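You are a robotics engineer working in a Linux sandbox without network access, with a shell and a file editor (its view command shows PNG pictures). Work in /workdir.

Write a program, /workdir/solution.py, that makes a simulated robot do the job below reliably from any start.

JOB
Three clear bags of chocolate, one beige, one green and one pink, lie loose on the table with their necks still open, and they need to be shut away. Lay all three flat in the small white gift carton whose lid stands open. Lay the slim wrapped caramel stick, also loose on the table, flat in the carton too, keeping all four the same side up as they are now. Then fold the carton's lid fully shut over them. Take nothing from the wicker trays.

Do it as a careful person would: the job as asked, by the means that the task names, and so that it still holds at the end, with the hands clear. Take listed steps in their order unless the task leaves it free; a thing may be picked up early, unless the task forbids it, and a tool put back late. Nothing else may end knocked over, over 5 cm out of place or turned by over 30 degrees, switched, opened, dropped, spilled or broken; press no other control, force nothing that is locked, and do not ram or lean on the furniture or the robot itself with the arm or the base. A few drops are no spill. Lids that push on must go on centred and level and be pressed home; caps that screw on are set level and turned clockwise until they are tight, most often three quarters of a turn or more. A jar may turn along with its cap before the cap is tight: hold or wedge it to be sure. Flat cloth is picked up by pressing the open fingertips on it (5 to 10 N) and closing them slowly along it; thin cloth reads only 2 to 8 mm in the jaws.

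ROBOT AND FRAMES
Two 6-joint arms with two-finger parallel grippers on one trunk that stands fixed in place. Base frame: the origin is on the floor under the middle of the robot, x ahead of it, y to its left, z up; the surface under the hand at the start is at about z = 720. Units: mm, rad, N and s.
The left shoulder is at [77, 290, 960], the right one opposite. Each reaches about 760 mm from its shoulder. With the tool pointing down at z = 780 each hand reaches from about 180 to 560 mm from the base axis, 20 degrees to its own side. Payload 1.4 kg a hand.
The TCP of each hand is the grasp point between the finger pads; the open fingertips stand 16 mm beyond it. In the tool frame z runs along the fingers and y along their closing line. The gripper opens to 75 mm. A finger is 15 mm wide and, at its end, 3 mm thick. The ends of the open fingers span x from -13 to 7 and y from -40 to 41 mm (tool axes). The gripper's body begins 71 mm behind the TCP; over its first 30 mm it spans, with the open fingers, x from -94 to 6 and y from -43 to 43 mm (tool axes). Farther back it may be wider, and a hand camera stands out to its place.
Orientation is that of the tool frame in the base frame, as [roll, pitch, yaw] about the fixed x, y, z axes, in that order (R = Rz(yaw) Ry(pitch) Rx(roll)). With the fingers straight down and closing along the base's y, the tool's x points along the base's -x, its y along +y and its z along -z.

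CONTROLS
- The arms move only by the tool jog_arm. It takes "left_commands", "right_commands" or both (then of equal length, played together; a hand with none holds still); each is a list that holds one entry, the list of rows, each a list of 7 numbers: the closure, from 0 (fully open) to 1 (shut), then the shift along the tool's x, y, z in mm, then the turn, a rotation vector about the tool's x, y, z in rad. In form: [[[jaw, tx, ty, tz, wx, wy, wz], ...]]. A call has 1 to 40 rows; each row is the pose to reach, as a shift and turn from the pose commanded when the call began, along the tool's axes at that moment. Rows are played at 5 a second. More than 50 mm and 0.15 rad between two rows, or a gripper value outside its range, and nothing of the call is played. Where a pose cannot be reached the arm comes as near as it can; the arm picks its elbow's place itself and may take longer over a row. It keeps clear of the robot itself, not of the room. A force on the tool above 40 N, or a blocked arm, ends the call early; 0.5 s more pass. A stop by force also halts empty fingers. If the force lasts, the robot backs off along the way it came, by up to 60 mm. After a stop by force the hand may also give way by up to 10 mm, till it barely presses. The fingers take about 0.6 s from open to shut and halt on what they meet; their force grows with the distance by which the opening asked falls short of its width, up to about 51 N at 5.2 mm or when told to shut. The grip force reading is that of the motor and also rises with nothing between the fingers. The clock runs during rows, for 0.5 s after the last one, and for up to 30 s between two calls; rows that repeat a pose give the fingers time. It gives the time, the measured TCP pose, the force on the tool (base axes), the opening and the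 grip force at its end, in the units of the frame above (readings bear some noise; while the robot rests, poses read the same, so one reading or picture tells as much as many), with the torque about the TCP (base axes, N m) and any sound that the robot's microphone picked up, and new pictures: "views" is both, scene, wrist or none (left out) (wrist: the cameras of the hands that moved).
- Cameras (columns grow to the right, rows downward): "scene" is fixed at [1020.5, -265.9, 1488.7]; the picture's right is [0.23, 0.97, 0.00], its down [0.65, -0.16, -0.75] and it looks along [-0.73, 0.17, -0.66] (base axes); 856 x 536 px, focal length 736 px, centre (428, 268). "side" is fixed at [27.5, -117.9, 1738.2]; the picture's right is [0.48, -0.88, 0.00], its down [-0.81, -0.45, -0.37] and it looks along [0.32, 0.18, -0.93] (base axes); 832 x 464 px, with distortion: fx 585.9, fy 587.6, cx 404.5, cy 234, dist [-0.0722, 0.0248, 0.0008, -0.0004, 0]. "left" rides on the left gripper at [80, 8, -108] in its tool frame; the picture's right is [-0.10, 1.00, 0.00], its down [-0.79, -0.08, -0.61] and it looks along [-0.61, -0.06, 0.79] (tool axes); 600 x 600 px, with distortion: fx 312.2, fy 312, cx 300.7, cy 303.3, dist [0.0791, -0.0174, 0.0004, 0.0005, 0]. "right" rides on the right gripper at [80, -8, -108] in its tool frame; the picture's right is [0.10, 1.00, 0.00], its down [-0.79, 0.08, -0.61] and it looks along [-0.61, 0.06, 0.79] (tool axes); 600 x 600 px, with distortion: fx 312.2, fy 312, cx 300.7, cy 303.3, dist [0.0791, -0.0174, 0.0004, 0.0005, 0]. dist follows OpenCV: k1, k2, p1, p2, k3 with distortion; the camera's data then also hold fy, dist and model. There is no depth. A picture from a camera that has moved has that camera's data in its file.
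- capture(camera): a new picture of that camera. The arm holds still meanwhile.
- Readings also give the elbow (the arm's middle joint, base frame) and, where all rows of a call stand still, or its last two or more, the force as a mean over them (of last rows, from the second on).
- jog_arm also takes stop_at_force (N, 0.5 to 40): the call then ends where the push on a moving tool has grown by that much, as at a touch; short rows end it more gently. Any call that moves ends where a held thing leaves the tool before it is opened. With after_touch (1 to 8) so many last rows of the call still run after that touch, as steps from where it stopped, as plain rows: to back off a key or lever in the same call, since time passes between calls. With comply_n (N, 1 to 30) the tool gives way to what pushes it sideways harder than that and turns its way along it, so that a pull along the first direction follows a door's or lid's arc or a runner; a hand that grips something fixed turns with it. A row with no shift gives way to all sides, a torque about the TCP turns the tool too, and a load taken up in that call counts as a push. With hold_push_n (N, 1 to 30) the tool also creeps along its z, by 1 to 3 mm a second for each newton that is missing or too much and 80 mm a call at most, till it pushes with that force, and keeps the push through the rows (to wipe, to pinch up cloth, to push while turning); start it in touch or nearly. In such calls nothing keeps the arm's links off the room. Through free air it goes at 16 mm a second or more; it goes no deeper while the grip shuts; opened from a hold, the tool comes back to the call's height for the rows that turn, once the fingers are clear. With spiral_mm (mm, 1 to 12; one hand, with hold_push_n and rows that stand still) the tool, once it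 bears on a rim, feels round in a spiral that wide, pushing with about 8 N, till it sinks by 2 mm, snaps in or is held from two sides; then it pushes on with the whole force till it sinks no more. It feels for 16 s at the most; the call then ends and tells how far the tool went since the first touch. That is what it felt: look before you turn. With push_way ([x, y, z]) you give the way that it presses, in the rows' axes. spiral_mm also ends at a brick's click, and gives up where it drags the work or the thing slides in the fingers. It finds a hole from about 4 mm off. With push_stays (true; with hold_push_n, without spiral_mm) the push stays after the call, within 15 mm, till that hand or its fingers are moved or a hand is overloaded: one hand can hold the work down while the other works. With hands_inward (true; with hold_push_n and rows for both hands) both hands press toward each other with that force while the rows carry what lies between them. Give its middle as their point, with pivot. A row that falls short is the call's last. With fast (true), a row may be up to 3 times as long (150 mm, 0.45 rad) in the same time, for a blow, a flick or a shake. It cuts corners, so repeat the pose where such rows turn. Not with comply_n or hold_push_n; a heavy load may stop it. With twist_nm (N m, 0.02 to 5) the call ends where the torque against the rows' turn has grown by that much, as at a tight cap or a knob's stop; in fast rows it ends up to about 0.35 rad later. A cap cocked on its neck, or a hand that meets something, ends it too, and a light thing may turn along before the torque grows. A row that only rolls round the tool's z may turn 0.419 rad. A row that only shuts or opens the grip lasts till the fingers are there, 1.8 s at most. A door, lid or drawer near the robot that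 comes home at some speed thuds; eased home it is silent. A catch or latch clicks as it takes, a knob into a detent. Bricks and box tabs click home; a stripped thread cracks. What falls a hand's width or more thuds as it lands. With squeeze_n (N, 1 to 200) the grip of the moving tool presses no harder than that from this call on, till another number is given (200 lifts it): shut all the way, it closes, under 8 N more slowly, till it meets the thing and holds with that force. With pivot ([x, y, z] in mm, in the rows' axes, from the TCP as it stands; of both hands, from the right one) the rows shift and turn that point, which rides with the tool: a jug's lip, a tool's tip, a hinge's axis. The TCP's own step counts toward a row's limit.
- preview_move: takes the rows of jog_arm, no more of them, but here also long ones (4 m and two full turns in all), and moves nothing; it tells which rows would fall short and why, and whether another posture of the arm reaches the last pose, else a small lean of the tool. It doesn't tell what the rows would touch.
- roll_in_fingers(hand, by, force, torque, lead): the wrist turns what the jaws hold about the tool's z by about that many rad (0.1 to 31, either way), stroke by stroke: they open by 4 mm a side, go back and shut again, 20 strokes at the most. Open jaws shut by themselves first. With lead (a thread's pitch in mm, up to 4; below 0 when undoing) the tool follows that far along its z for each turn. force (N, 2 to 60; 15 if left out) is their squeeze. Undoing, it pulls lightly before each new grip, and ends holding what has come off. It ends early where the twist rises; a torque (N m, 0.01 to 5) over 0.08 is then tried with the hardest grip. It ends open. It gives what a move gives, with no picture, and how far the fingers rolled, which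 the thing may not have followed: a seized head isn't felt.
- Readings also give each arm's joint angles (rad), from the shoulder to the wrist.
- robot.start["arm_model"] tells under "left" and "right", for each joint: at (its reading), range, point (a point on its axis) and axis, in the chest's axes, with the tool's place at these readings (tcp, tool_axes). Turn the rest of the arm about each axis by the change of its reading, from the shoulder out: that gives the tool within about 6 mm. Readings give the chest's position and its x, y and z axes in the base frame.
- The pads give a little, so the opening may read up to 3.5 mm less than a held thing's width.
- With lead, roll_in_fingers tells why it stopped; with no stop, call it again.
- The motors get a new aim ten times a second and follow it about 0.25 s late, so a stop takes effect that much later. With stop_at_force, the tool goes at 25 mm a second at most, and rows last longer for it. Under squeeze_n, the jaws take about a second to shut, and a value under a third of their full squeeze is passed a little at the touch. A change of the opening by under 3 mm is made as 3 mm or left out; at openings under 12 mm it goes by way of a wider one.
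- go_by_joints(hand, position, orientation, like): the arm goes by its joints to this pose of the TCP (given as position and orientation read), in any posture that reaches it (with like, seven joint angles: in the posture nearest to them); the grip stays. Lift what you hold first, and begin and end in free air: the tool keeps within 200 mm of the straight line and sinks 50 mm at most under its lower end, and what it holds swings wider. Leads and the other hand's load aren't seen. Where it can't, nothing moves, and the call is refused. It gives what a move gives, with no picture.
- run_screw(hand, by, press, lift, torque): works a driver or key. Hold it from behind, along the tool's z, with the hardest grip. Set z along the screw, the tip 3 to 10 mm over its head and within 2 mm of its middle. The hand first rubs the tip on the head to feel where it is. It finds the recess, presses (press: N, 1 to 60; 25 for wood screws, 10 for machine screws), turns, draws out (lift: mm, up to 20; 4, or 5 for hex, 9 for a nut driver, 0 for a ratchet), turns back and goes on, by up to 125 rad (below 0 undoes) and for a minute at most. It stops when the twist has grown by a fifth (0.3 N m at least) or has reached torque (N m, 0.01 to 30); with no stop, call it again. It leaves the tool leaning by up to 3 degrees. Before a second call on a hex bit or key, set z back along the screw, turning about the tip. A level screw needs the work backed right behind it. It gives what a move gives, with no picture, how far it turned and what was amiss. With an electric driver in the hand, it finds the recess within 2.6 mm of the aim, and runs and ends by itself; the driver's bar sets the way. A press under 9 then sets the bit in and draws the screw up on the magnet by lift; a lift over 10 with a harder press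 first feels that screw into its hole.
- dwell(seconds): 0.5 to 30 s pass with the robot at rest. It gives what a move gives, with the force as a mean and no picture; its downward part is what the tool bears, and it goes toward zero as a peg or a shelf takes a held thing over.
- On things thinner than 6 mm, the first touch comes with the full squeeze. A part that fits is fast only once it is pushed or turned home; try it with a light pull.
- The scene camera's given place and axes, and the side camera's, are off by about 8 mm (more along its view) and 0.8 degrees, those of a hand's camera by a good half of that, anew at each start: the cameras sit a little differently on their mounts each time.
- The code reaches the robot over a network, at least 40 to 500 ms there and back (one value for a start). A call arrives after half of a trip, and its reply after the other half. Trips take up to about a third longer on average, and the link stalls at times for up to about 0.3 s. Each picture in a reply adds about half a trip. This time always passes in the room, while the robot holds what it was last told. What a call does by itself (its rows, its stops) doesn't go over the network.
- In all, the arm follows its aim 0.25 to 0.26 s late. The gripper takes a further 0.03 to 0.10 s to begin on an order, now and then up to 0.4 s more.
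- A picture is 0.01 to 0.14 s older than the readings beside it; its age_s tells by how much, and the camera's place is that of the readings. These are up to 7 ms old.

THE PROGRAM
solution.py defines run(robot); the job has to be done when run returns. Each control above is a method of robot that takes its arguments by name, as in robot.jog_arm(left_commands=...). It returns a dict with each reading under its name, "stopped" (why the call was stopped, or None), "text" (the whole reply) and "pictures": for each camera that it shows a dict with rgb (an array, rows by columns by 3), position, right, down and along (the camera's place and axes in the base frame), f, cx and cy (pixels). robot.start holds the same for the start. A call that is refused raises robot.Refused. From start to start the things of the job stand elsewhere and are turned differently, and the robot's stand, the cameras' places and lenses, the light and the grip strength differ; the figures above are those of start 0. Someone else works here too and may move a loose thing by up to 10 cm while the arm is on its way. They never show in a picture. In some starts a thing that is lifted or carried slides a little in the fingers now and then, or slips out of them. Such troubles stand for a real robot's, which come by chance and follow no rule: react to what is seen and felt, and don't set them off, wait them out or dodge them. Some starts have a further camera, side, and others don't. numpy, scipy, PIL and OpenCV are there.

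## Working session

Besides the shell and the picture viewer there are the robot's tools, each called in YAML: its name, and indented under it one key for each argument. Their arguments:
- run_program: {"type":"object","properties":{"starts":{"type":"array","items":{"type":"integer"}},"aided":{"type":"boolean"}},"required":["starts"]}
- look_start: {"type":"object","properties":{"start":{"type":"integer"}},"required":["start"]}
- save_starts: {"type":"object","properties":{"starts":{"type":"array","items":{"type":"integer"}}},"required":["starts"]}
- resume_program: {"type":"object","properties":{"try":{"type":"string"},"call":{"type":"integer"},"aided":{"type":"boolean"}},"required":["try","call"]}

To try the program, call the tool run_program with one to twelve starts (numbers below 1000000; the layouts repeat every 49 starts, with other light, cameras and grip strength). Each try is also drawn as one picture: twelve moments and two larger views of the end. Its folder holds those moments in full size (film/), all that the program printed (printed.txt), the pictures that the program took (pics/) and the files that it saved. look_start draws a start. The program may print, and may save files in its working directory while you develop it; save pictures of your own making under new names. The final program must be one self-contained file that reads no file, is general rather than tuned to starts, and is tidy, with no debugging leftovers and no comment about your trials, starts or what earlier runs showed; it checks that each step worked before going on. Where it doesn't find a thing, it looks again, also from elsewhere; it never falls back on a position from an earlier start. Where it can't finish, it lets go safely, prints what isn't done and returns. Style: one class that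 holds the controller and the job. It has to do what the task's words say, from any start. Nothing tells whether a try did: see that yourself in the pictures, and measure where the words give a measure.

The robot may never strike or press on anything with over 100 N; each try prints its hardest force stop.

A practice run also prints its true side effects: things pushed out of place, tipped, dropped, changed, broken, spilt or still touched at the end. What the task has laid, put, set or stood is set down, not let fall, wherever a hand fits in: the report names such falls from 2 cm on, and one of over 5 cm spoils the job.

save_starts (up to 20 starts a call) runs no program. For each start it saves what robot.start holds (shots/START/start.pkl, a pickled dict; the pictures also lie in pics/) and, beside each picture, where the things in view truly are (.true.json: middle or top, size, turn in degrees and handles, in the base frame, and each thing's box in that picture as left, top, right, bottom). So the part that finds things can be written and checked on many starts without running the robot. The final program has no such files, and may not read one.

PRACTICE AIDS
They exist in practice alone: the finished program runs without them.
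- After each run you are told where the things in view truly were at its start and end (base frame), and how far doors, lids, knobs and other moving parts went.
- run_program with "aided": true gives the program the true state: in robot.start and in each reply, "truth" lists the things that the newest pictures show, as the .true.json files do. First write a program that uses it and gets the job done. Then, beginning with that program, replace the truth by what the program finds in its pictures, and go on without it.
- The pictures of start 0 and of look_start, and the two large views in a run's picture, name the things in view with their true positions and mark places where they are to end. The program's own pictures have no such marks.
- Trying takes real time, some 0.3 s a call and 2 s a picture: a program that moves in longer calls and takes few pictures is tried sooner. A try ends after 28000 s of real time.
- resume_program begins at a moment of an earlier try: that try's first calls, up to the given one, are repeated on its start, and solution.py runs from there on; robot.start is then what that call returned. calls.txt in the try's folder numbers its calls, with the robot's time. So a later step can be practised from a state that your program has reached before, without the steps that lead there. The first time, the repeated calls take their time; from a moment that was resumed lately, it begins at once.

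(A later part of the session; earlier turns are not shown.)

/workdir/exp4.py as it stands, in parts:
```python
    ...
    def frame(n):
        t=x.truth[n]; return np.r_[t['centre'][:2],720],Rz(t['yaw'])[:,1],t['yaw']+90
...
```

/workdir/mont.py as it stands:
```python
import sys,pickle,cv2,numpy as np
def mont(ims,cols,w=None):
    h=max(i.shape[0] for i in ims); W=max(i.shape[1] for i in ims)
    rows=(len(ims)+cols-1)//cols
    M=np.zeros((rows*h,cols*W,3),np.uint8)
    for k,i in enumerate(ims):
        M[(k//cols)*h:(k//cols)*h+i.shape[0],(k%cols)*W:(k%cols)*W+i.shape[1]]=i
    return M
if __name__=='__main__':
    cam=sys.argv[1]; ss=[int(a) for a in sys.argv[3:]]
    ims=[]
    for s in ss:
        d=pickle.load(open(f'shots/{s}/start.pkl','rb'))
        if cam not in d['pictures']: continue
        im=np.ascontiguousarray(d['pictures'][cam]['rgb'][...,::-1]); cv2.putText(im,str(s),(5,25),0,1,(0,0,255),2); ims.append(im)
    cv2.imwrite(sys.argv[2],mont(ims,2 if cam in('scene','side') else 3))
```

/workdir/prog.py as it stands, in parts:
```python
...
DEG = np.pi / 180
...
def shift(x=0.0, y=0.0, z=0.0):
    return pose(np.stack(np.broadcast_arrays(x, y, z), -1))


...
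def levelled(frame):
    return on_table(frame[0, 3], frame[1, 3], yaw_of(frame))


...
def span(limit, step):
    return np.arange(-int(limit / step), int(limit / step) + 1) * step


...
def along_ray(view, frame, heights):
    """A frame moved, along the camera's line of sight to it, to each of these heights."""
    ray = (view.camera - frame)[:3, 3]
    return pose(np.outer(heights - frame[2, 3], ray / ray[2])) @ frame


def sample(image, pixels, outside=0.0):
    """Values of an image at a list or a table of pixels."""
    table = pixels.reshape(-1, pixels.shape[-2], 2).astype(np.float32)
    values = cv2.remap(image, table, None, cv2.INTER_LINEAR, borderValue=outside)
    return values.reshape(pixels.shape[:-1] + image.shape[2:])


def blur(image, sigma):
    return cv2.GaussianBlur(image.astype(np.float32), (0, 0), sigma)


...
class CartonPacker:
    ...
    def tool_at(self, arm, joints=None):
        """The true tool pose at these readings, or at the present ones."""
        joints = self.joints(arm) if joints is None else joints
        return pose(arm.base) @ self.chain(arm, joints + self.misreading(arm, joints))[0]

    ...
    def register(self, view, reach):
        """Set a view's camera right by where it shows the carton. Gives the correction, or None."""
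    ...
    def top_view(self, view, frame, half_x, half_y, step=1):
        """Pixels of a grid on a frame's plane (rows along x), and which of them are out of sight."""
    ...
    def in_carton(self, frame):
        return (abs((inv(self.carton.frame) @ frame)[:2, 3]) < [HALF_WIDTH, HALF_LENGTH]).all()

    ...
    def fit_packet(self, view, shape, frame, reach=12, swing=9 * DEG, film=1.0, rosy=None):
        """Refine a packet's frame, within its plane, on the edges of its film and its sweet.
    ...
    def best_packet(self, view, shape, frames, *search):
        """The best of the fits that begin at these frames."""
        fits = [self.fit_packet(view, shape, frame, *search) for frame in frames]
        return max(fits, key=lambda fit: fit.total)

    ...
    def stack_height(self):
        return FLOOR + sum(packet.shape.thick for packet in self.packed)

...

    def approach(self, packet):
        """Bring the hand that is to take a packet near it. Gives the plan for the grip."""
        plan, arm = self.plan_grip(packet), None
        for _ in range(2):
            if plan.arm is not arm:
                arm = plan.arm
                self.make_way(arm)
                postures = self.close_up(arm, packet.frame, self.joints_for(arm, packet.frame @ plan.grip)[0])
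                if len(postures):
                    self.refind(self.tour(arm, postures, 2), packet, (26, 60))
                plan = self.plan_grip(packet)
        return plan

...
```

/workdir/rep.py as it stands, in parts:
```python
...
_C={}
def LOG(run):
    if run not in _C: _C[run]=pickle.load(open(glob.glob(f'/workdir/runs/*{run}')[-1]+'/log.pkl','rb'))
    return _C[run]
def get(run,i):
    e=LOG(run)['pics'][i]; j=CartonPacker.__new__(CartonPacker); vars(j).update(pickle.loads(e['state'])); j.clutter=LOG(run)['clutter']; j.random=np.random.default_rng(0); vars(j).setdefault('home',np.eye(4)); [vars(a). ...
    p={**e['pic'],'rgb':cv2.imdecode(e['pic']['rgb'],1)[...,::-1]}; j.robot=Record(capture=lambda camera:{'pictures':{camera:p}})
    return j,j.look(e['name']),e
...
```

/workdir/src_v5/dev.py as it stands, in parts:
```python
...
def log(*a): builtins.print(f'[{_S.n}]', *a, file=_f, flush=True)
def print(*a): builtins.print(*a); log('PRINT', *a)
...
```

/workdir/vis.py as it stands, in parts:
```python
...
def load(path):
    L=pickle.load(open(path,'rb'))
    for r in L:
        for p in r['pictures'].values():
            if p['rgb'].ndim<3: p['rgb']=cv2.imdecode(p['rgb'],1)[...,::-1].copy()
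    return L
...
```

View /workdir/runs/034_start26/film.png

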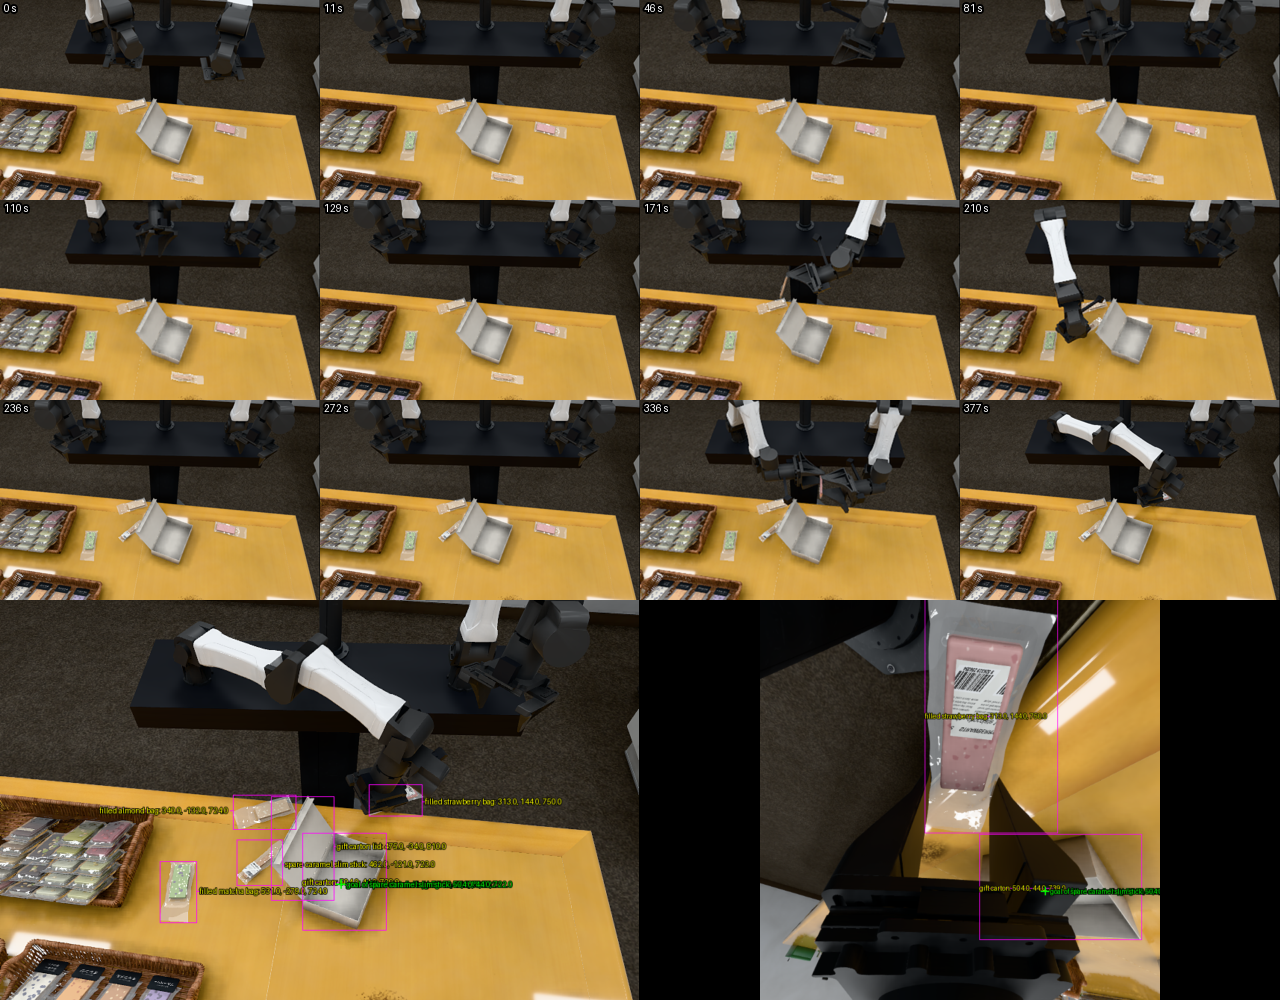

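```bash
cd /workdir && cat src/d_see.py
```

```text
    # ------------------------------------------------------------------ pictures

    def look(self, name):
        """A new picture, with its camera and with soft maps of what its pixels show."""
        picture = self.robot.capture(camera=name)["pictures"][name]
        view = Record(name=name, hand=name in HANDS, ridges=None, packets=None,
                      f=np.array([picture["f"], picture.get("fy", picture["f"])]),
                      centre=np.array([picture["cx"], picture["cy"]]) - 0.5,
                      dist=picture.get("dist", np.zeros(5)), rgb=blur(picture["rgb"], 0.7))
        view.hidden = np.zeros(view.rgb.shape[:2], np.float32)
        if view.hand:
            arm = self.arms[name]
            view.joints, view.camera = self.joints(arm), self.tool_at(arm) @ arm.mount
            view.hidden[int(project(view, np.array([6, 0, -55]), arm.mount)[1]):] = 1
            for side in (1, -1):
                finger = (FINGER_OUTLINE + [0, self.opening(arm) / 2, 0]) * [1, side, 1]
                cover(view.hidden, project(view, finger, arm.mount))
        else:
            view.camera = self.nudges[name] @ self.camera_pose(picture)
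        red, green, blue = np.moveaxis(np.log(view.rgb + 12), 2, 0)
        yellow, warm, light = (red + green) / 2 - blue, red - green, view.rgb.max(2)
        wood = (yellow > 0.45) & (warm > 0) & (warm < 0.6 * yellow) & (light > 90)
        tone, warmth, view.light = ([float(np.median(m[wood])) for m in (yellow, warm, light)]
                                    if wood.sum() > 2000 else (0.85, 0.22, 200))
        view.pale = 1 - yellow / tone
        view.rosy = warm - warmth * yellow / tone
        lit = ramp(light / view.light, 0.3, 0.45)
        bleached = ramp(view.pale, 0.36, 0.54)
        tinted = np.maximum(ramp(view.pale, 0.93, 0.85), ramp(abs(view.rosy), 0.06, 0.12))
        view.wood = lit * (1 - bleached) * ramp(abs(view.rosy), 0.2, 0.12)
        view.film = lit * bleached * tinted
        view.white = lit * bleached * (1 - tinted)
        view.dark = np.float32(light < 0.22 * view.light)
        view.hidden = np.maximum(cv2.dilate(view.hidden, np.ones((5, 5))),
                                 cv2.erode(view.dark, np.ones((9, 9))))
        return view

    def tour(self, arm, postures, count):
        """Pictures from the first of the postures and then from others, as unlike as can be."""
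        traits = np.c_[postures, (self.tool_at(arm, postures) @ arm.mount)[:, :3, 3] / 80]
        novelty = np.full(len(postures), np.inf)
        for _ in postures[:count]:
            i = novelty.argmax()
            novelty = np.minimum(novelty, norm(traits - traits[i], axis=1))
            self.travel(arm, postures[i])
            yield self.look(arm.hand)

    @staticmethod
    def camera_pose(picture):
        return from_axes(picture["position"], [picture[axis] for axis in ("right", "down", "along")])

    @staticmethod
    def fingertips(arm, views):
        """Pixels of the open fingers' tips: the topmost patches that stay dark in all the views."""
        dark = ramp(np.max([view.rgb.max(2) / view.light for view in views], 0), 0.65, 0.4)
        tips = []
        for corner in np.round(project(views[0], SEEN_TIPS, arm.given_mount)).astype(int) - 35:
            patch = dark[corner[1]:, corner[0]:][:80, :70]
            rows = patch.sum(1, keepdims=True) + 1e-6
            patch = patch * np.clip((60 - rows.cumsum(0)) / rows + 1, 0, 1) + 1e-9
            tips.append(corner + (patch * np.indices(patch.shape)).sum((1, 2))[::-1] / patch.sum())
        return np.array(tips)

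    # ------------------------------------------------------------------ seeing the carton

    @staticmethod
    def ridge_maps(view):
        """Soft maps of the picture's edges, one for each of eight directions."""
        if view.ridges is None:
            shade = np.dstack([np.log(view.rgb.mean(2) + 12), 0.9 * view.pale])
            gx, gy = (cv2.Sobel(shade, -1, i, 1 - i, scale=1 / 8) for i in (1, 0))
            maps = []
            for angle in np.arange(8) * np.pi / 8:
                c, s = float(np.cos(angle)), float(np.sin(angle))
                across = norm(c * gx + s * gy, axis=2) - 1.5 * norm(c * gy - s * gx, axis=2)
                edge = ramp(across, 0.005, 0.06) * (1 - view.hidden)
                maps.append(np.pad(blur(edge, 3 if view.hand else 2), 1))
            view.ridges = np.array(maps, np.float16)
        return view.ridges

    def align_carton(self, view, frame, lids, reach, swing, plane=np.eye(4)):
        """The lid angle and the carton's frame, shifted in a plane, that best meet the picture's edges."""
        ridges = self.ridge_maps(view)
        offsets = np.stack(grid(span(reach, 3), span(reach, 3)), -1) @ plane[:3, :2].T
        likely, best = 1 - 0.04 * (norm(offsets, axis=1) / reach) ** 2, (-1, frame, lids[0])
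        for yaw, lid in product(span(swing, 3 * DEG), lids):
            turned = frame @ spin("z", yaw)
            points, along = carton_edges((inv(turned) @ view.camera)[:3, 3], lid)
            way = project(view, carry(turned, points + along)) - project(view, carry(turned, points))
            layer = np.round(np.arctan2(-way[:, 0], way[:, 1]) * 8 / np.pi).astype(int) % 8
            pixels = project(view, carry(turned, points) + offsets[:, None]) + 1.5
            column = np.clip(pixels[..., 0], 0, ridges.shape[2] - 1).astype(int)
            row = np.clip(pixels[..., 1], 0, ridges.shape[1] - 1).astype(int)
            score = ridges[layer, row, column].sum(1, float) / np.sqrt(len(points)) * likely
            if score.max() > best[0]:
                best = (score.max(), pose(offsets[score.argmax()]) @ turned, lid)
        return best[1:]

    @staticmethod
    def nearest_edges(view, points, ahead, width):
        """For model edge points: the picture's edge nearby, its normal, weight and visibility."""
        pixels = project(view, points)
        way = project(view, ahead) - pixels
        way /= norm(way, axis=1, keepdims=True) + 1e-9
        normal, steps = way[:, ::-1] * [1, -1], span(width + 1, 0.25)
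        lines = pixels[:, None] + steps[:, None] * normal[:, None]
        colour = np.mean([sample(view.rgb, lines + i * way[:, None]) for i in range(-2, 3)], 0)
        shade = colour @ [[1 / 3, 0.75], [1 / 3, 0.75], [1 / 3, -1.5]]
        slope = norm(shade[:, 4:] - shade[:, :-4], axis=2) / (colour.mean((1, 2))[:, None] + 20)
        clear = sample(view.hidden, lines[:, abs(steps) < 3], 1.0).max(1) < 0.01
        steps = steps[2:-2]
        peak = (slope * np.exp(-0.25 * (steps / width) ** 2)).argmax(1)
        weight = ramp(slope[np.arange(len(peak)), peak], 0.01, 0.05)
        weight *= clear & (abs(steps[peak]) < width)
        return pixels + steps[peak, None] * normal, normal, weight, clear

    def fit_carton(self, view, frame, lid, doubt=1.0, hinge=1e-4):
        """Refine the carton's frame and lid angle; doubt scales how far it may leave the table."""
        play = np.array([1e3, 1e3, doubt, 0.003 * doubt, 0.003 * doubt, 10, hinge])
        state = np.zeros(7)
        for width in (9, 6, 4, 3, 2) if view.hand else (5, 3, 2, 2):
            now, angle = frame @ pose(state[:3], state[3:6]), lid + state[6]
            points, along = carton_edges((inv(now) @ view.camera)[:3, 3], angle)
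            target, normal, weight, clear = self.nearest_edges(
                view, carry(now, points), carry(now, points + along), width)
            swing = np.cross([0, 1, 0], points - [HALF_WIDTH, 0, RIM])
            swing[points[:, 2] < RIM + 1e-3] = 0

            def misfit(x):
                placed = carry(frame @ pose(x[:3], x[3:6]), points + swing * (lid + x[6] - angle))
                across = ((project(view, placed) - target) * normal).sum(1)
                return np.r_[weight * np.arctan(across * 3 / width) * width / 3, x / play]

            found = least_squares(misfit, state, x_scale=[1, 1, 1] + [0.005] * 4, max_nfev=15)
            state = found.x
        met = (weight > 0.3) & (abs(found.fun[:-7]) < 0.75 * weight)
        return Record(frame=frame @ pose(state[:3], state[3:6]), lid=lid + state[6], met=met.sum(),
                      share=met.sum() / max(clear.sum(), 1),
                      spread=np.linalg.pinv(found.jac.T @ found.jac, hermitian=True)[:6, :6])

    @staticmethod
    def carton_guesses(view, lid):
        """Frames at which a view shows a pale patch of the carton's outline, best first."""
        x, y, yaw = grid(np.arange(200, 700, 14), np.arange(-350, 420, 14), np.arange(24) * 15 * DEG)
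        frames, faces = on_table(x, y, yaw), carton_faces(lid)
        corners = np.array([faces[4], faces[4] + [0, 0, RIM - 2], faces[5]])
        points = np.vstack([*corners, *(corners + np.roll(corners, 1, 1)) / 2])
        vote = blur((view.white + 0.5 * view.film - view.wood) * (1 - view.hidden), 3)

        def likeness(part):
            pixels = project(view, carry(part, points))
            middle = pixels.mean(1, keepdims=True)
            return sum(weight * sample(vote, middle + scale * (pixels - middle)).mean(1)
                       for scale, weight in ((0.4, 1), (0.85, 1), (1.25, -1)))

        score, guesses = np.concatenate([likeness(part) for part in np.array_split(frames, 8)]), []
        for _ in range(12):
            i = score.argmax()
            guesses.append(frames[i])
            score[(apart(frames, frames[i]) < 50) & (abs(wrap(yaw - yaw[i])) < 35 * DEG)] = -9
        return guesses

    def match_carton(self, views, frame, lids, reach=12, swing=3.5 * DEG):
        """Each view's fit of the carton near a frame; of several lid angles, the best is refined."""
        hinge = 2 * DEG if len(lids) > 1 else 1e-4
        return [self.fit_carton(view, *self.align_carton(view, frame, lids, reach, swing),
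                                30 if view.hand and self.home is None else 3, hinge) for view in views]

    def search_carton(self, views):
        """The carton as the views show it, wherever it stands; None if they don't."""
        lid, fits = self.carton.lid if self.carton else LID_OPEN, []
        for guesses in zip(*(self.carton_guesses(view, lid) for view in views)):
            for view, guess in zip(views, guesses):
                fits += self.match_carton([view], guess, [lid], 40, 21.5 * DEG)
                fits += self.match_carton([view], levelled(fits[-1].frame) @ spin("z", np.pi), [lid], 24)
            if any(fit.met > 100 and fit.share > 0.88 for fit in fits):
                break
        if self.carton and not self.best_fit(fits, 0.85):
            for near in (self.carton, self.best_fit(fits, 0) or self.carton):
                fits += self.match_carton(views, near.frame, np.arange(60, 151, 4) * DEG, 24, 9.5 * DEG)
        return self.best_fit(fits, 0.6)

    @staticmethod
    def best_fit(fits, share):
        """The best of the fits that meet at least this share of the edges in sight, or None."""
        return max((fit for fit in fits if fit.share > share and fit.met > 25),
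                   key=lambda fit: fit.met * fit.share ** 2, default=None)

    def track_carton(self, views):
        """Bring the carton's place up to date; if it was moved, search with every camera."""
        fit = self.best_fit(self.match_carton(views, self.carton.frame, [self.carton.lid]), 0.7)
        if not fit or apart(fit.frame, self.carton.frame) > 8:
            fit = self.find_carton([*self.nudges, *HANDS])
        self.carton = Record(frame=levelled(fit.frame), lid=fit.lid)

    def sight_carton(self, view, turns):
        """The carton as an uncalibrated hand's camera shows it, turned in one of these ways, or None."""
        fits = []
        for turn, depth in product(turns, span(30, 10)):
            guess = pose(depth * view.camera[:3, 2]) @ self.carton.frame @ spin("z", turn)
            aligned = self.align_carton(view, guess, [self.carton.lid], 66, 12.5 * DEG, view.camera)
            fits.append(self.fit_carton(view, *aligned, doubt=30))
        return self.best_fit(fits, 0.8)

    def register(self, view, reach):
        """Set a view's camera right by where it shows the carton. Gives the correction, or None."""
        fit = self.best_fit(self.match_carton([view], self.carton.frame, [self.carton.lid], reach), 0.7)
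        if not fit:
            return None
        nudge = self.carton.frame @ inv(fit.frame)
        view.camera = nudge @ view.camera
        return nudge

    # ------------------------------------------------------------------ seeing the packets

    def top_view(self, view, frame, half_x, half_y, step=1):
        """Pixels of a grid on a frame's plane (rows along x), and which of them are out of sight."""
        x, y = np.meshgrid(span(half_x, step), span(half_y, step), indexing="ij")
        points = carry(frame, np.dstack([x, y, 0 * x]))
        pixels, into = project(view, points), inv(self.carton.frame)
        free = unobstructed(carry(into, points[1::3, 1::3]), (into @ view.camera)[:3, 3], self.carton.lid)
        behind = cv2.dilate(cv2.resize(np.float32(~free), x.shape[::-1]), np.ones((5, 5)))
        hidden = np.maximum(view.hidden, cv2.dilate(view.dark, np.ones((5, 5))))
        return pixels, np.maximum(sample(hidden, pixels, 1.0), behind)

    def in_carton(self, frame):
        return (abs((inv(self.carton.frame) @ frame)[:2, 3]) < [HALF_WIDTH, HALF_LENGTH]).all()

    def spot_packets(self, view):
        """Everything on the table that a view shows to be a bag or a stick."""
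        step = 3
        pixels, hidden = self.top_view(view, shift(*AREA_MIDDLE, TABLE + 4), *AREA, step)
        wood, film, white = (sample(m, pixels) * (1 - hidden)
                             for m in (view.wood, view.film, view.white))
        other = 1 - wood - film - white - hidden
        within = film + 0.2 * white - wood - other
        around = wood + 0.5 * (white + hidden) - 0.5 * (other + film)
        x, y = np.meshgrid(span(81, step), span(81, step), indexing="ij")
        yaws, found = np.arange(20) * np.pi / 20, []
        for shape in (BAG, STICK):
            scores = []
            for yaw in yaws:
                beyond = np.maximum(abs(x * np.cos(yaw) + y * np.sin(yaw)) - shape.film[0],
                                    abs(y * np.cos(yaw) - x * np.sin(yaw)) - shape.film[1])
                core, ring = beyond < -1, (beyond > 3) & (beyond < 12)
                scores.append(cv2.filter2D(within, -1, core / core.sum())
                              + cv2.filter2D(around, -1, ring / ring.sum()))
            score, turn = np.max(scores, 0), np.argmax(scores, 0)
            for _ in range(6):
                i, j = np.unravel_index(score.argmax(), score.shape)
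                if score[i, j] < 1.15:
                    break
                place = AREA_MIDDLE + (np.array([i, j]) - np.array(score.shape) // 2) * step
                packet = self.fit_packet(view, shape, on_table(*place, yaws[turn[i, j]]))
                packet.score = packet.outline + packet.sweet + score[i, j] - 1
                found.append(packet)
                cv2.circle(score, (int(j), int(i)), 14, 0, -1)
        return found

    def fit_packet(self, view, shape, frame, reach=12, swing=9 * DEG, film=1.0, rosy=None):
        """Refine a packet's frame, within its plane, on the edges of its film and its sweet.

        With the sweet's colour given as rosy, that very packet is meant, and that way round.
        """
        half_x, half_y = (int(half) + reach + 10 for half in shape.film)
        window = np.s_[half_x - reach:half_x + reach + 1, half_y - reach:half_y + reach + 1]
        shade = np.dstack([np.log(view.rgb.mean(2) + 12), 1.5 * view.rosy, 0.7 * view.pale])
        eye = (inv(frame) @ view.camera)[:3, 3]

        def border(maps, middle, size):
            """Mean of four edge maps (-x, +x, -y, +y) along a rectangle's sides, for each shift."""
            total = 0
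            for edge, (axis, sign) in zip(maps, product((0, 1), (-1, 1))):
                length = 2 * int(size[1 - axis] - 2) + 1
                line = cv2.blur(edge.astype(np.float32), (1, length) if axis else (length, 1))
                at = middle + sign * size[axis] * np.eye(2)[axis]
                moved = cv2.warpAffine(line, np.array([[1, 0, -at[1]], [0, 1, -at[0]]]),
                                       line.shape[::-1])
                total = total + moved[window] * (0.3 if axis else 0.2)
            return total

        def slopes(image):
            return [cv2.Sobel(image, -1, i, 1 - i, scale=1 / 8) for i in (0, 1)]

        best = Record(total=-1)
        for yaw in span(swing, max(swing / 15, 1.5 * DEG)):
            turned = frame @ spin("z", yaw)
            pixels, hidden = self.top_view(view, turned @ shift(z=3), half_x, half_y)
            rise = slopes(sample(np.minimum(view.pale, 0.8), pixels))
            outline = border([np.tanh(np.maximum(sign * g, 0) / 0.09) * (1 - hidden)
                              for g in rise for sign in (1, -1)], 0, shape.film)
            pixels, hidden = self.top_view(view, turned @ shift(z=shape.thick - 1), half_x, half_y)
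            gx, gy = (norm(g, axis=2) for g in slopes(sample(shade, pixels)))
            ends, sides = (np.tanh(np.maximum(a - b, 0) / 0.05) * (1 - hidden)
                           for a, b in ((gx, gy), (gy, gx)))
            alike = 0 * hidden if rosy is None else ramp(abs(sample(view.rosy, pixels) - rosy), 0.14, 0.05)
            alike = cv2.blur(alike, (2 * int(shape.sweet[1]) + 1, 2 * int(shape.sweet[0]) + 1))
            for way in (1, -1) if rosy is None else (1,):
                # The sweet's outline takes in those of its sides that face the camera.
                top = np.outer([-1, 1], shape.sweet) + [way * shape.sweet_at, 0]
                corners = np.vstack([top, top + (eye[:2] - top) * (shape.thick - 3) / eye[2]])
                size = np.ptp(corners, axis=0) / 2
                sweet = border([ends, ends, sides, sides], corners.min(0) + size, size)
                colour = np.roll(alike, -way * shape.sweet_at, 0)[window]
                total = blur(film * outline + sweet + 0.6 * colour, 0.8)
                i, j = np.unravel_index(total.argmax(), total.shape)
                if total[i, j] > best.total:
                    at = turned @ shift(i - reach, j - reach) @ spin("z", (way < 0) * np.pi)
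                    best = Record(frame=at, shape=shape, total=total[i, j],
                                  outline=outline[i, j], sweet=sweet[i, j], colour=colour[i, j])
        top = best.frame @ shift(shape.sweet_at, 0, shape.thick - 1)
        pixels = self.top_view(view, top, shape.sweet[0] - 3, shape.sweet[1] - 2)[0]
        best.rosy = np.median(sample(view.rosy, pixels)) if rosy is None else rosy
        return best

    def best_packet(self, view, shape, frames, *search):
        """The best of the fits that begin at these frames."""
        fits = [self.fit_packet(view, shape, frame, *search) for frame in frames]
        return max(fits, key=lambda fit: fit.total)

    def fit_stray(self, view):
        """The best match for the stray packet near where it was left, at any height and slope."""
        points, along = carton_edges((inv(self.carton.frame) @ view.camera)[:3, 3], self.carton.lid)
        dashes = carry(self.carton.frame, np.stack([points - 4 * along, points + 4 * along], 1))
        cv2.polylines(view.hidden, np.int32(np.round(project(view, dashes))), False, 1, 7)
        shape, rosy = self.stray.shape, self.stray.rosy
        frames = shift(z=np.arange(0, 40, 12)) @ levelled(self.stray.frame)
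        rough = self.best_packet(view, shape, frames, 90, 60 * DEG, 0.3, rosy).frame
        height, nod = grid(np.arange(0, 41, 4), np.arange(-2, 3) * 12 * DEG)
        frames = along_ray(view, rough, TABLE + height) @ spin("y", nod)
        return self.best_packet(view, shape, frames[height >= 45 * abs(nod)], 10, 5 * DEG, 0.3, rosy)

    def note_packets(self, views):
        """Replace the list of loose packets by what the views show, the clearest first."""
        self.loose = []
        for view in views:
            view.packets = view.packets or self.spot_packets(view)
        for packet in sorted((p for view in views for p in view.packets), key=lambda p: -p.score):
            offsets = [abs((inv(other.frame) @ packet.frame)[:2, 3]) for other in self.loose]
            near = min(apart(packet.frame, pose(arm.points[0])) for arm in self.arms.values()) < 720
            if (packet.score > 1.25 and near and not self.in_carton(packet.frame)
                    and not any((offset < [85, 34]).all() for offset in offsets)):
                self.loose.append(packet)

    def map_clutter(self, views):
        """Map, in layers of 20 mm, the distance to space that other things may fill.

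        That is where no view sees the table, save on the robot's side of the table's near edge.
        """
        x, y = np.meshgrid(span(AREA[0], 10), span(AREA[1], 10), indexing="ij")
        spots = np.dstack([x, y, 0 * x]) + [*AREA_MIDDLE, TABLE]
        points, bare, covered = spots + np.arange(14)[:, None, None, None] * [0, 0, 20], 0, 0
        for view in views:
            wood = view.wood * (1 - view.hidden) * ramp(abs(view.rosy), 0.14, 0.09)
            wood = cv2.dilate(cv2.erode(blur(wood, 1.5), np.ones((9, 9))), np.ones((7, 7)))
            pixels = project(view, points)
            bare = bare + (sample(wood, pixels) > 0.8)
            covered = covered + (sample(wood + view.hidden, pixels[0], 1.0) < 0.5)
        table = bare[0] > 0.3 * covered
        known = [(p.frame, (*p.shape.film, 1)) for p in self.loose if p.score > 1.5]
        known.append((self.carton.frame @ shift(30), (HALF_WIDTH + 40, HALF_LENGTH + 10, 1)))
        other = ~table & (self.gap(spots[..., None, :], 25, known) > 0)
        height = 20.0 * (bare == 0).sum(0) * other
        height[(bare[:3] > 0).all(0) | (bare[1:4] > 0).all(0)] = 0
        corners = cv2.approxPolyDP(cv2.convexHull(np.float32(spots[table][:, :2])), 20, True)[:, 0]
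        outward = (np.roll(corners, -1, 0) - corners)[:, ::-1] * [1, -1]
        edge = outward[:, 0].argmin()
        near = (spots[..., :2] - corners[edge]) @ outward[edge] > -45 * norm(outward[edge])
        layers = [other | near] + [(height > 20 * level) & ~near for level in range(1, 15)]
        self.clutter = 10 * np.array([distance_to(layer) for layer in layers])
```

```bash
cd /workdir && cut -c1-170 runs/034_start3/out.txt | grep -v "track_carton" | tail -52; OMP_NUM_THREADS=1 python3 rep.py 034_start26 19 20 21 22 31 32
```

```text
[32] note_packets p13 bag 2.28 [317. -68.] | car 2.19 [526. 213.] | bag 2.00 [241. 367.] | bag 1.99 [ 365. -176.]
[36] note_packets p17 bag 2.22 [ 358. -181.] | bag 2.17 [320. -61.] | car 2.11 [531. 219.] | bag 2.00 [241. 367.]
[36] plan_grip 0.0 left p7 s0 l0 a-12 w54 
[38] best_packet p18 refind o0.89 s0.58 r0.07 t1.38 ERR caramel [0.9 0.6 9. ]/-0.0 sz7 tilt0
[38] plan_grip 0.0 left p7 s0 l0 a-12 w54 
[41] best_packet p19 refind o0.88 s0.75 r0.08 t1.50 ERR caramel [ 0.  -4.4  6. ]/1.5 sz7 tilt0
[48] lower h-0.3 d[ 0.4 -1.7] rot[ 0.2 -0.3  0.1] F[2.5, -1.2, 1.5]
[49] set_jaw w28.1
[51] fit_packet p20 pick o0.24 s0.86 r0.08 c1.00 t1.61 moved[-7. -0.  0.]/0.0 ERR caramel [-8.9 -4.9  0. ]/1.3 sz7 tilt1
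[58] set_jaw w28.7
[59] PASS 21 right [-2.1, 2.0, 1.9] [-1.8, -0.3, 0.6] 28.1 28.7 [  0.2   1.   -0.  422.  -61.9 958.5]
[61] PASS 22 left [-2.9, -0.3, 2.1] [-1.7, 0.6, 0.9] 75.1 28.7 [ -0.1  -1.    0.  393.  -43.7 961.6]
[71] lower h7.7 d[-1.6 -0.1] rot[ 0.5  0.1 -0.4] F[-1.1, -1.8, 1.8]
[79] note_packets p26 bag 2.24 [ 357. -181.] | bag 2.20 [320. -59.] | bag 1.97 [241. 367.] | car 1.92 [ 466. -118.]
[79] PRINT [([313.0, -59.0, 724.0], 0), ([360.0, -176.0, 724.0], 0), ([243.0, 368.0, 724.0], 0), ([458.0, -117.0, 723.0], 180)]
[83] note_packets p30 bag 2.24 [ 357. -181.] | bag 2.19 [320. -59.] | bag 1.97 [241. 367.] | car 1.93 [ 466. -118.]
[83] plan_grip 0.0 right p15 s0 l0 a-12 w54 
[85] best_packet p31 refind o0.85 s0.38 r0.03 t1.15 ERR caramel [2.2 6.2 9. ]/1.0 sz7 tilt180
[85] plan_grip 0.0 right p15 s0 l0 a-12 w54 
[88] best_packet p32 refind o0.79 s0.46 r-0.00 t1.08 ERR caramel [2.4 6.3 9. ]/-179.0 sz7 tilt180
[88] PRINT the caramel stick seems to lie the other way round
[96] note_packets p36 bag 2.23 [ 358. -181.] | bag 2.20 [320. -59.] | bag 1.96 [241. 367.] | car 1.93 [ 466. -118.]
[96] plan_grip 0.0 right p15 s0 l0 a-12 w70 
[98] best_packet p37 refind o0.83 s0.81 r-0.18 t1.54 ERR matcha [ 4.7 -2.1 11. ]/0.5 sz8 tilt0
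[98] plan_grip 0.0 right p15 s0 l0 a-12 w70 
[101] best_packet p38 refind o0.71 s0.86 r-0.17 t1.45 ERR matcha [ 7.8 -1.   8. ]/2.0 sz8 tilt0
[108] lower h1.3 d[-2.1 -0.1] rot[-0.5  0.   0.1] F[0.0, 0.3, 2.1]
[109] set_jaw w41.5
[111] fit_packet p39 pick o0.31 s0.85 r-0.17 c0.89 t1.58 moved[-6. -0.  0.]/-0.0 ERR matcha [ 2.2 -1.  -0.2]/1.1 sz8 tilt0
[117] set_jaw w40.6
[118] PASS 40 left [-1.4, 1.4, 1.0] [-0.3, 1.2, -3.2] 40.6 40.3 [ -0.2  -1.    0.  378.6 -60.5 962.5]
[120] PASS 41 right [-1.8, 1.9, 1.4] [0.2, 1.0, -3.9] 41.5 75.1 [  0.3   1.    0.  405.7 -76.7 959.8]
[126] slide miss[-1.7  0.  -1.1]
[131] lower h6.3 d[0.2 0.1] rot[-0.1  0.2 -0. ] F[1.8, 0.5, 1.8]
[139] note_packets p45 bag 2.18 [320. -62.] | bag 1.96 [241. 367.] | car 1.92 [ 466. -118.] | bag 1.83 [399. 306.]
[139] PRINT [([313.0, -59.0, 724.0], 0), ([400.0, 303.0, 724.0], 180), ([243.0, 368.0, 724.0], 0), ([458.0, -117.0, 723.0], 180)]
[143] note_packets p49 bag 2.18 [320. -62.] | bag 1.97 [241. 367.] | car 1.92 [ 466. -118.] | bag 1.82 [399. 306.]
[143] plan_grip 0.0 left p7 s0 l0 a-12 w70 
[145] best_packet p50 refind o0.85 s0.77 r-0.11 t1.52 ERR matcha [-1.6  3.1  8. ]/179.5 sz8 tilt180
[145] plan_grip 0.0 left p7 s0 l0 a-12 w70 
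[148] best_packet p51 refind o0.77 s0.85 r-0.12 t1.52 ERR matcha [0.5 0.1 5. ]/-179.0 sz8 tilt180
[155] lower h-1.6 d[ 1.8 -0.4] rot[ 0.3 -0.  -0. ] F[1.6, -0.5, -0.1]
[156] set_jaw w41.5
[158] fit_packet p52 pick o0.39 s0.88 r-0.12 c0.85 t1.65 moved[-2.  0.  0.]/-0.0 ERR matcha [ 2.6 -0.6 -2.9]/-178.8 sz8 tilt180
[162] slide miss[ 1.4 -0.1 -2.1]
[165] set_jaw w40.6
[166] PASS 53 right [-1.6, 0.4, 0.4] [-3.5, -0.9, 1.1] 40.3 40.6 [  0.2   1.   -0.  421.5 -60.1 958. ]
[168] PASS 54 left [-2.2, 0.6, 1.2] [-1.9, -0.4, 0.8] 75.1 41.2 [ -0.1  -1.    0.  389.9 -43.1 960.1]
[169] slide miss[-0.6 -1.1 -2. ]
[180] lower h8.3 d[-0.5 -0.1] rot[ 0.   0.4 -0.1] F[-0.7, -0.6, -0.5]
[188] note_packets p58 bag 2.18 [320. -61.] | bag 2.12 [ 407. -240.] | bag 1.97 [241. 367.] | car 1.92 [ 466. -118.]
[188] PRINT [([313.0, -59.0, 724.0], 0), ([396.0, -236.0, 724.0], 0), ([243.0, 368.0, 724.0], 0), ([458.0, -117.0, 723.0], 180)]
```

View /workdir/v/a.png

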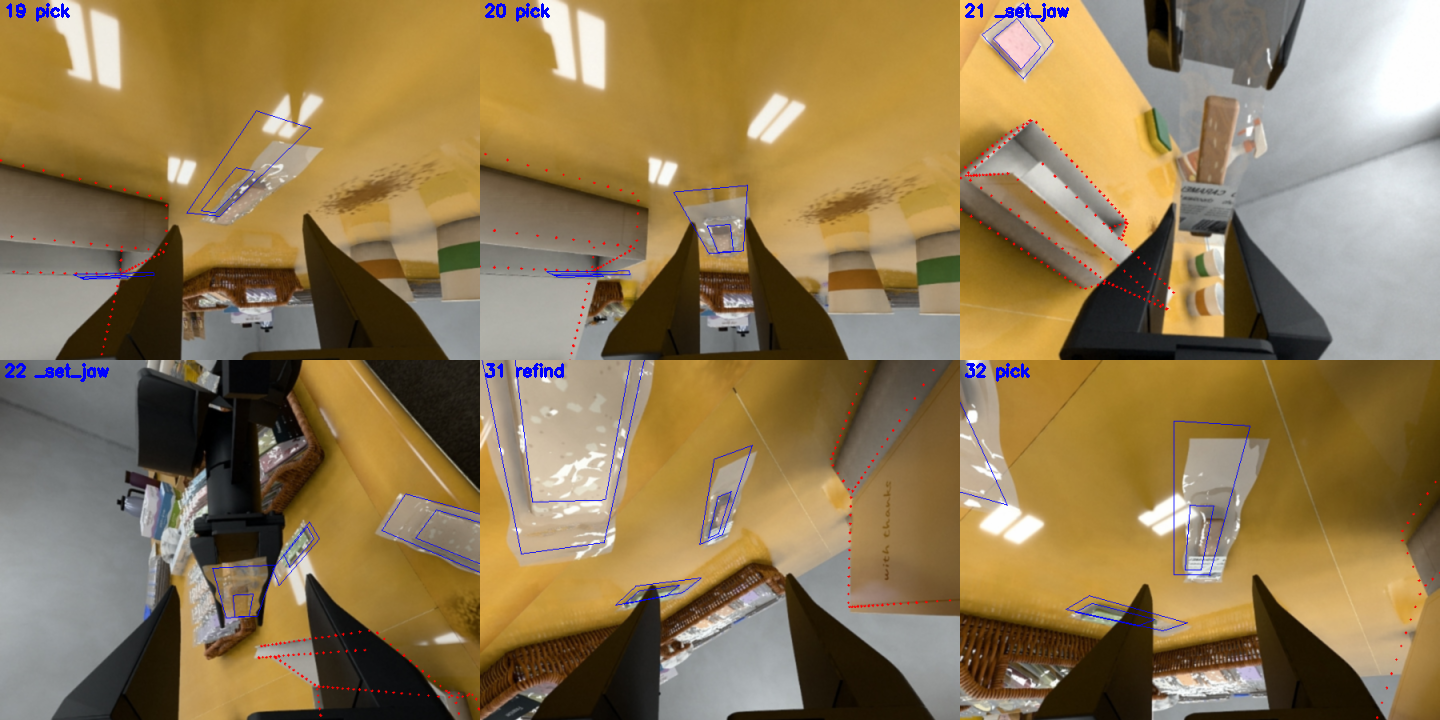

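```bash
cd /workdir && ls runs | tr '\n' ' ' | cut -c1-2500; cat > t50.py <<'E'
from rep import *
import rep
out=[]
runs=[os.path.basename(r) for r in sorted(glob.glob('runs/0[23]*')) if os.path.exists(r+'/log.pkl') and int(os.path.basename(r)[:3])>=24]
for run in runs[int(sys.argv[1])::2]:
    L=LOG(run); last=None
    for i,e in enumerate(L['pics']):
        if e['why'] not in('refind','approach','pick','hover'): continue
        try:
            j,v,e=get(run,i)
        except Exception as x: print(run,i,repr(x)); break
        arm=j.arms[v.name]
        if arm.held: continue
        # aim point of the camera on the table
        c=list(j.loose)+([Record(shape=j.stray.shape,frame=j.stray.frame,rosy=j.stray.rosy)] if j.stray else [])
        if not c: continue
        d=v.camera[:3,:3]@[0,-np.sin(20*DEG),np.cos(20*DEG)]; aim=v.camera[:3,3]+d*(725-v.camera[2,3])/d[2]
        if e['why']=='pick': aim=j.tool_at(arm)[:3,3]
        p=min(c,key=lambda p:norm(p.frame[:2,3]-aim[:2]))
        looks=(0.3,p.rosy) if j.stray else (1.0,None)
        rough=j.fit_packet(v,p.shape,shift(z=5)@p.frame,26,9*DEG,*looks).frame
        s=j.best_packet(v,p.shape,along_ray(v,rough,rough[2,3]+span(12,6)),10,4*DEG,*looks)
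        if s.total<0.85: continue
        px,hid=j.top_view(v,s.frame@shift(z=5),66,26,0.5)
        t=min((t for n,t in e['truth'].items() if 'carton' not in n),key=lambda t:norm(s.frame[:2,3]-t['centre'][:2]),default={})
        out.append(dict(run=run,i=i,why=e['why'],shape=p.shape.name,rgb=sample(v.rgb,px).astype(np.uint8),hid=hid.astype(np.float16),pale=sample(v.pale,px).astype(np.float16),rosy=sample(v.rosy,px).astype(np.float16),light=v.light,tilt=t.get('tilt',-1),stray=bool(j.stray),inc=j.in_carton(s.frame),dist=norm(v.camera[:3,3]-s.frame[:3,3])))
    rep._C.clear()
pickle.dump(out,open(f't50_{sys.argv[1]}.pkl','wb')); print(len(out))
E
export OMP_NUM_THREADS=1 OPENBLAS_NUM_THREADS=1; (timeout 560 python3 t50.py 0 & timeout 560 python3 t50.py 1; wait) 2>&1 | tail
```

```text
007_start0 008_start0 010_start1 010_start18 010_start20 010_start28 010_start4 010_start7 011_start0 012_start1 012_start16 012_start18 012_start20 012_start25 012_start29 013_start1 014_start1 014_start3 014_start6 014_start9 015_start1 015_start10 015_start13 015_start14 015_start18 015_start2 015_start22 015_start23 015_start26 015_start5 015_start6 015_start9 016_start1 016_start13 016_start14 016_start23 016_start26 016_start5 017_start11 017_start12 017_start15 017_start17 017_start6 017_start9 018_start19 018_start21 018_start24 018_start27 018_start60 018_start8 019_start19 019_start22 019_start26 019_start27 019_start60 019_start8 020_start53 020_start56 020_start69 020_start74 020_start77 020_start78 021_start51 021_start59 021_start63 021_start65 021_start67 021_start72 022_start116 022_start121 022_start126 022_start58 022_start66 022_start67 023_start30 023_start31 023_start32 023_start33 023_start34 023_start35 024_start36 024_start37 024_start38 024_start39 024_start40 024_start41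 025_start42 025_start43 025_start44 025_start45 026_start46 026_start47 026_start48 027_start43 027_start44 027_start48 029_start45 030_start45 031_start18 031_start26 031_start35 031_start4 031_start44 031_start45 032_start1000 032_start1003 032_start1008 032_start1028 032_start981 032_start987 033_start1005 033_start1009 033_start1036 033_start987 034_start26 034_start3 
94
104
```

```bash
cd /workdir && cat > t51.py <<'E'
import pickle,cv2,numpy as np
D=pickle.load(open('t50_0.pkl','rb'))+pickle.load(open('t50_1.pkl','rb'))
print(sorted({d['run'] for d in D}))
pos=[d for d in D if d['tilt']>120]
print([(d['run'],d['i'],d['why'],round(d['dist'])) for d in pos])
neg=[d for d in D if d['tilt']<=120 and d['shape']!='bag'][::2][:24-len(pos)]
ims=[cv2.resize(np.ascontiguousarray(d['rgb'][::-1,::-1,::-1]),None,fx=1.1,fy=1.1) for d in pos+neg]
while len(ims)%12: ims.append(0*ims[0])
cv2.imwrite('v/a.png',np.vstack([np.hstack(ims[k:k+12]) for k in range(0,len(ims),12)]))
E
python3 t51.py
```

```text
['027_start43', '027_start44', '027_start48', '031_start18', '031_start26', '031_start35', '031_start4', '031_start44', '031_start45', '032_start1000', '032_start1003', '032_start1008', '032_start1028', '032_start981', '033_start1005', '033_start1009', '033_start1036', '033_start987', '034_start26', '034_start3']
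[('031_start26', 82, 'refind', 220), ('031_start26', 92, 'refind', 221), ('031_start26', 93, 'pick', 151), ('034_start3', 31, 'refind', 225), ('034_start3', 32, 'pick', 165), ('034_start3', 50, 'refind', 226), ('034_start3', 51, 'pick', 166), ('034_start26', 31, 'refind', 219), ('034_start26', 32, 'pick', 143)]
```

View /workdir/v/a.png

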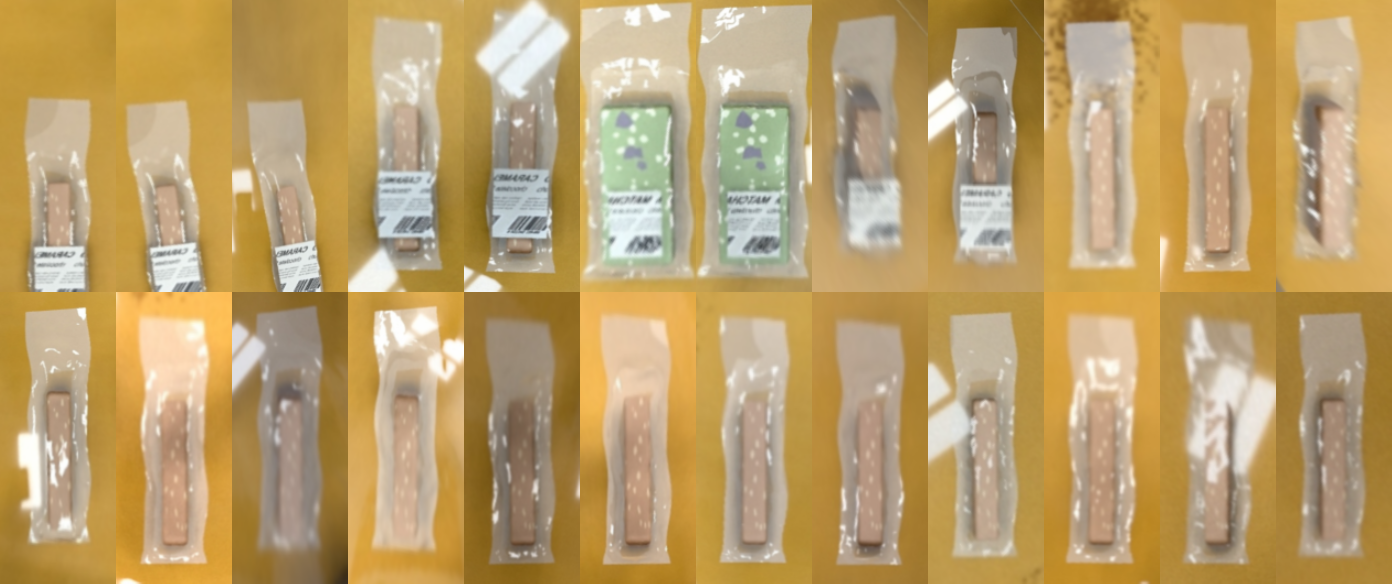

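```bash
cd /workdir && cat > t52.py <<'E'
from rep import *
import rep
out=[]
runs=[os.path.basename(r) for r in sorted(glob.glob('runs/0[23]*')) if os.path.exists(r+'/log.pkl') and int(os.path.basename(r)[:3])>=24]
for run in runs[int(sys.argv[1])::2]:
    L=LOG(run); last=None
    for i,e in enumerate(L['pics']):
        if e['why'] not in('lay',): continue
        j,v,e=get(run,i)
        arm=j.arms[v.name]
        if arm.held or not j.stray: continue
        j.register(v,12); p=j.stray
        s=j.fit_packet(v,p.shape,shift(z=j.stack_height())@levelled(p.frame),24,15.5*DEG,0.0,p.rosy)
        px,hid=j.top_view(v,s.frame@shift(z=5),66,26,0.5)
        t=e['truth'].get('spare caramel slim stick',{}) if p.shape.name!='bag' else {}
        out.append(dict(run=run,i=i,why=e['why'],shape=p.shape.name,rgb=sample(v.rgb,px).astype(np.uint8),hid=hid.astype(np.float16),pale=sample(v.pale,px).astype(np.float16),rosy=sample(v.rosy,px).astype(np.float16),light=v.light,tilt=t.get('tilt',-1),stray=bool(j.stray),inc=True,dist=norm(v.camera[:3,3]-s.frame[:3,3])))
    rep._C.clear()
pickle.dump(out,open(f't52_{sys.argv[1]}.pkl','wb')); print(len(out))
E
export OMP_NUM_THREADS=1 OPENBLAS_NUM_THREADS=1; (timeout 560 python3 t52.py 0 & timeout 560 python3 t52.py 1; wait) 2>&1 | tail
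cat > t53.py <<'E'
import pickle,cv2,numpy as np
D=sum([pickle.load(open(f't5{a}_{b}.pkl','rb')) for a in(0,2) for b in(0,1)],[])
def ramp(v,a,b): return np.clip((v-a)/(b-a),0,1)
def m(d):
    # step 1 mm
    rgb=d['rgb'][::2,::2].astype(np.float32); pale=d['pale'][::2,::2].astype(np.float32); rosy=d['rosy'][::2,::2].astype(np.float32); hid=d['hid'][::2,::2].astype(np.float32)
    sh=np.log(rgb.mean(2)+12)
    ink=cv2.morphologyEx(sh,cv2.MORPH_BLACKHAT,np.ones((9,9)))
    neutral=ramp(pale,0.85,0.93)*ramp(abs(rosy),0.12,0.06)
    a=cv2.blur(ramp(ink,0.03,0.15)*neutral,(17,23))[:,22:31].max()
    b=cv2.blur(neutral,(9,23))[5:66,24:29].max()
    c=cv2.blur(ramp(ink,0.03,0.15)*neutral,(9,23))[:,26].max()
    return a,b,c
for d in D: d['m']=m(d)
for k in range(3):
    print(k,'pos',sorted(round(float(d['m'][k]),2) for d in D if d['tilt']>120))
    print('  neg table',sorted(round(float(d['m'][k]),2) for d in D if d['tilt']<=120 and not d['inc'])[-8:])
    print('  neg carton',sorted(round(float(d['m'][k]),2) for d in D if d['tilt']<=120 and d['inc'])[-8:])
S=sorted(D,key=lambda d:-d['m'][2])[:24]
ims=[]
for d in S:
    im=cv2.resize(np.ascontiguousarray(d['rgb'][::-1,::-1,::-1]),None,fx=1.1,fy=1.1); cv2.putText(im,'%.2f %.2f'%(d['m'][2],d['m'][1]),(2,14),0,.5,(255,0,0),2); ims.append(im)
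cv2.imwrite('v/a.png',np.vstack([np.hstack(ims[k:k+12]) for k in range(0,len(ims),12)]))
E
python3 t53.py
```

```text
33
36
0 pos [0.27, 0.41, 0.43, 0.43, 0.45, 0.49, 0.5, 0.52, 0.54, 0.58]
  neg table [0.34, 0.35, 0.38, 0.39, 0.48, 0.49, 0.5, 0.55]
  neg carton [0.5, 0.52, 0.52, 0.55, 0.6, 0.65, 0.69, 0.75]
1 pos [1.0, 1.0, 1.0, 1.0, 1.0, 1.0, 1.0, 1.0, 1.0, 1.0]
  neg table [0.84, 0.87, 0.9, 0.91, 0.92, 0.94, 1.0, 1.0]
  neg carton [0.98, 0.99, 1.0, 1.0, 1.0, 1.0, 1.0, 1.0]
2 pos [0.24, 0.38, 0.4, 0.41, 0.44, 0.46, 0.47, 0.49, 0.51, 0.52]
  neg table [0.32, 0.35, 0.37, 0.38, 0.4, 0.54, 0.57, 0.58]
  neg carton [0.49, 0.51, 0.53, 0.55, 0.59, 0.62, 0.63, 0.67]
```

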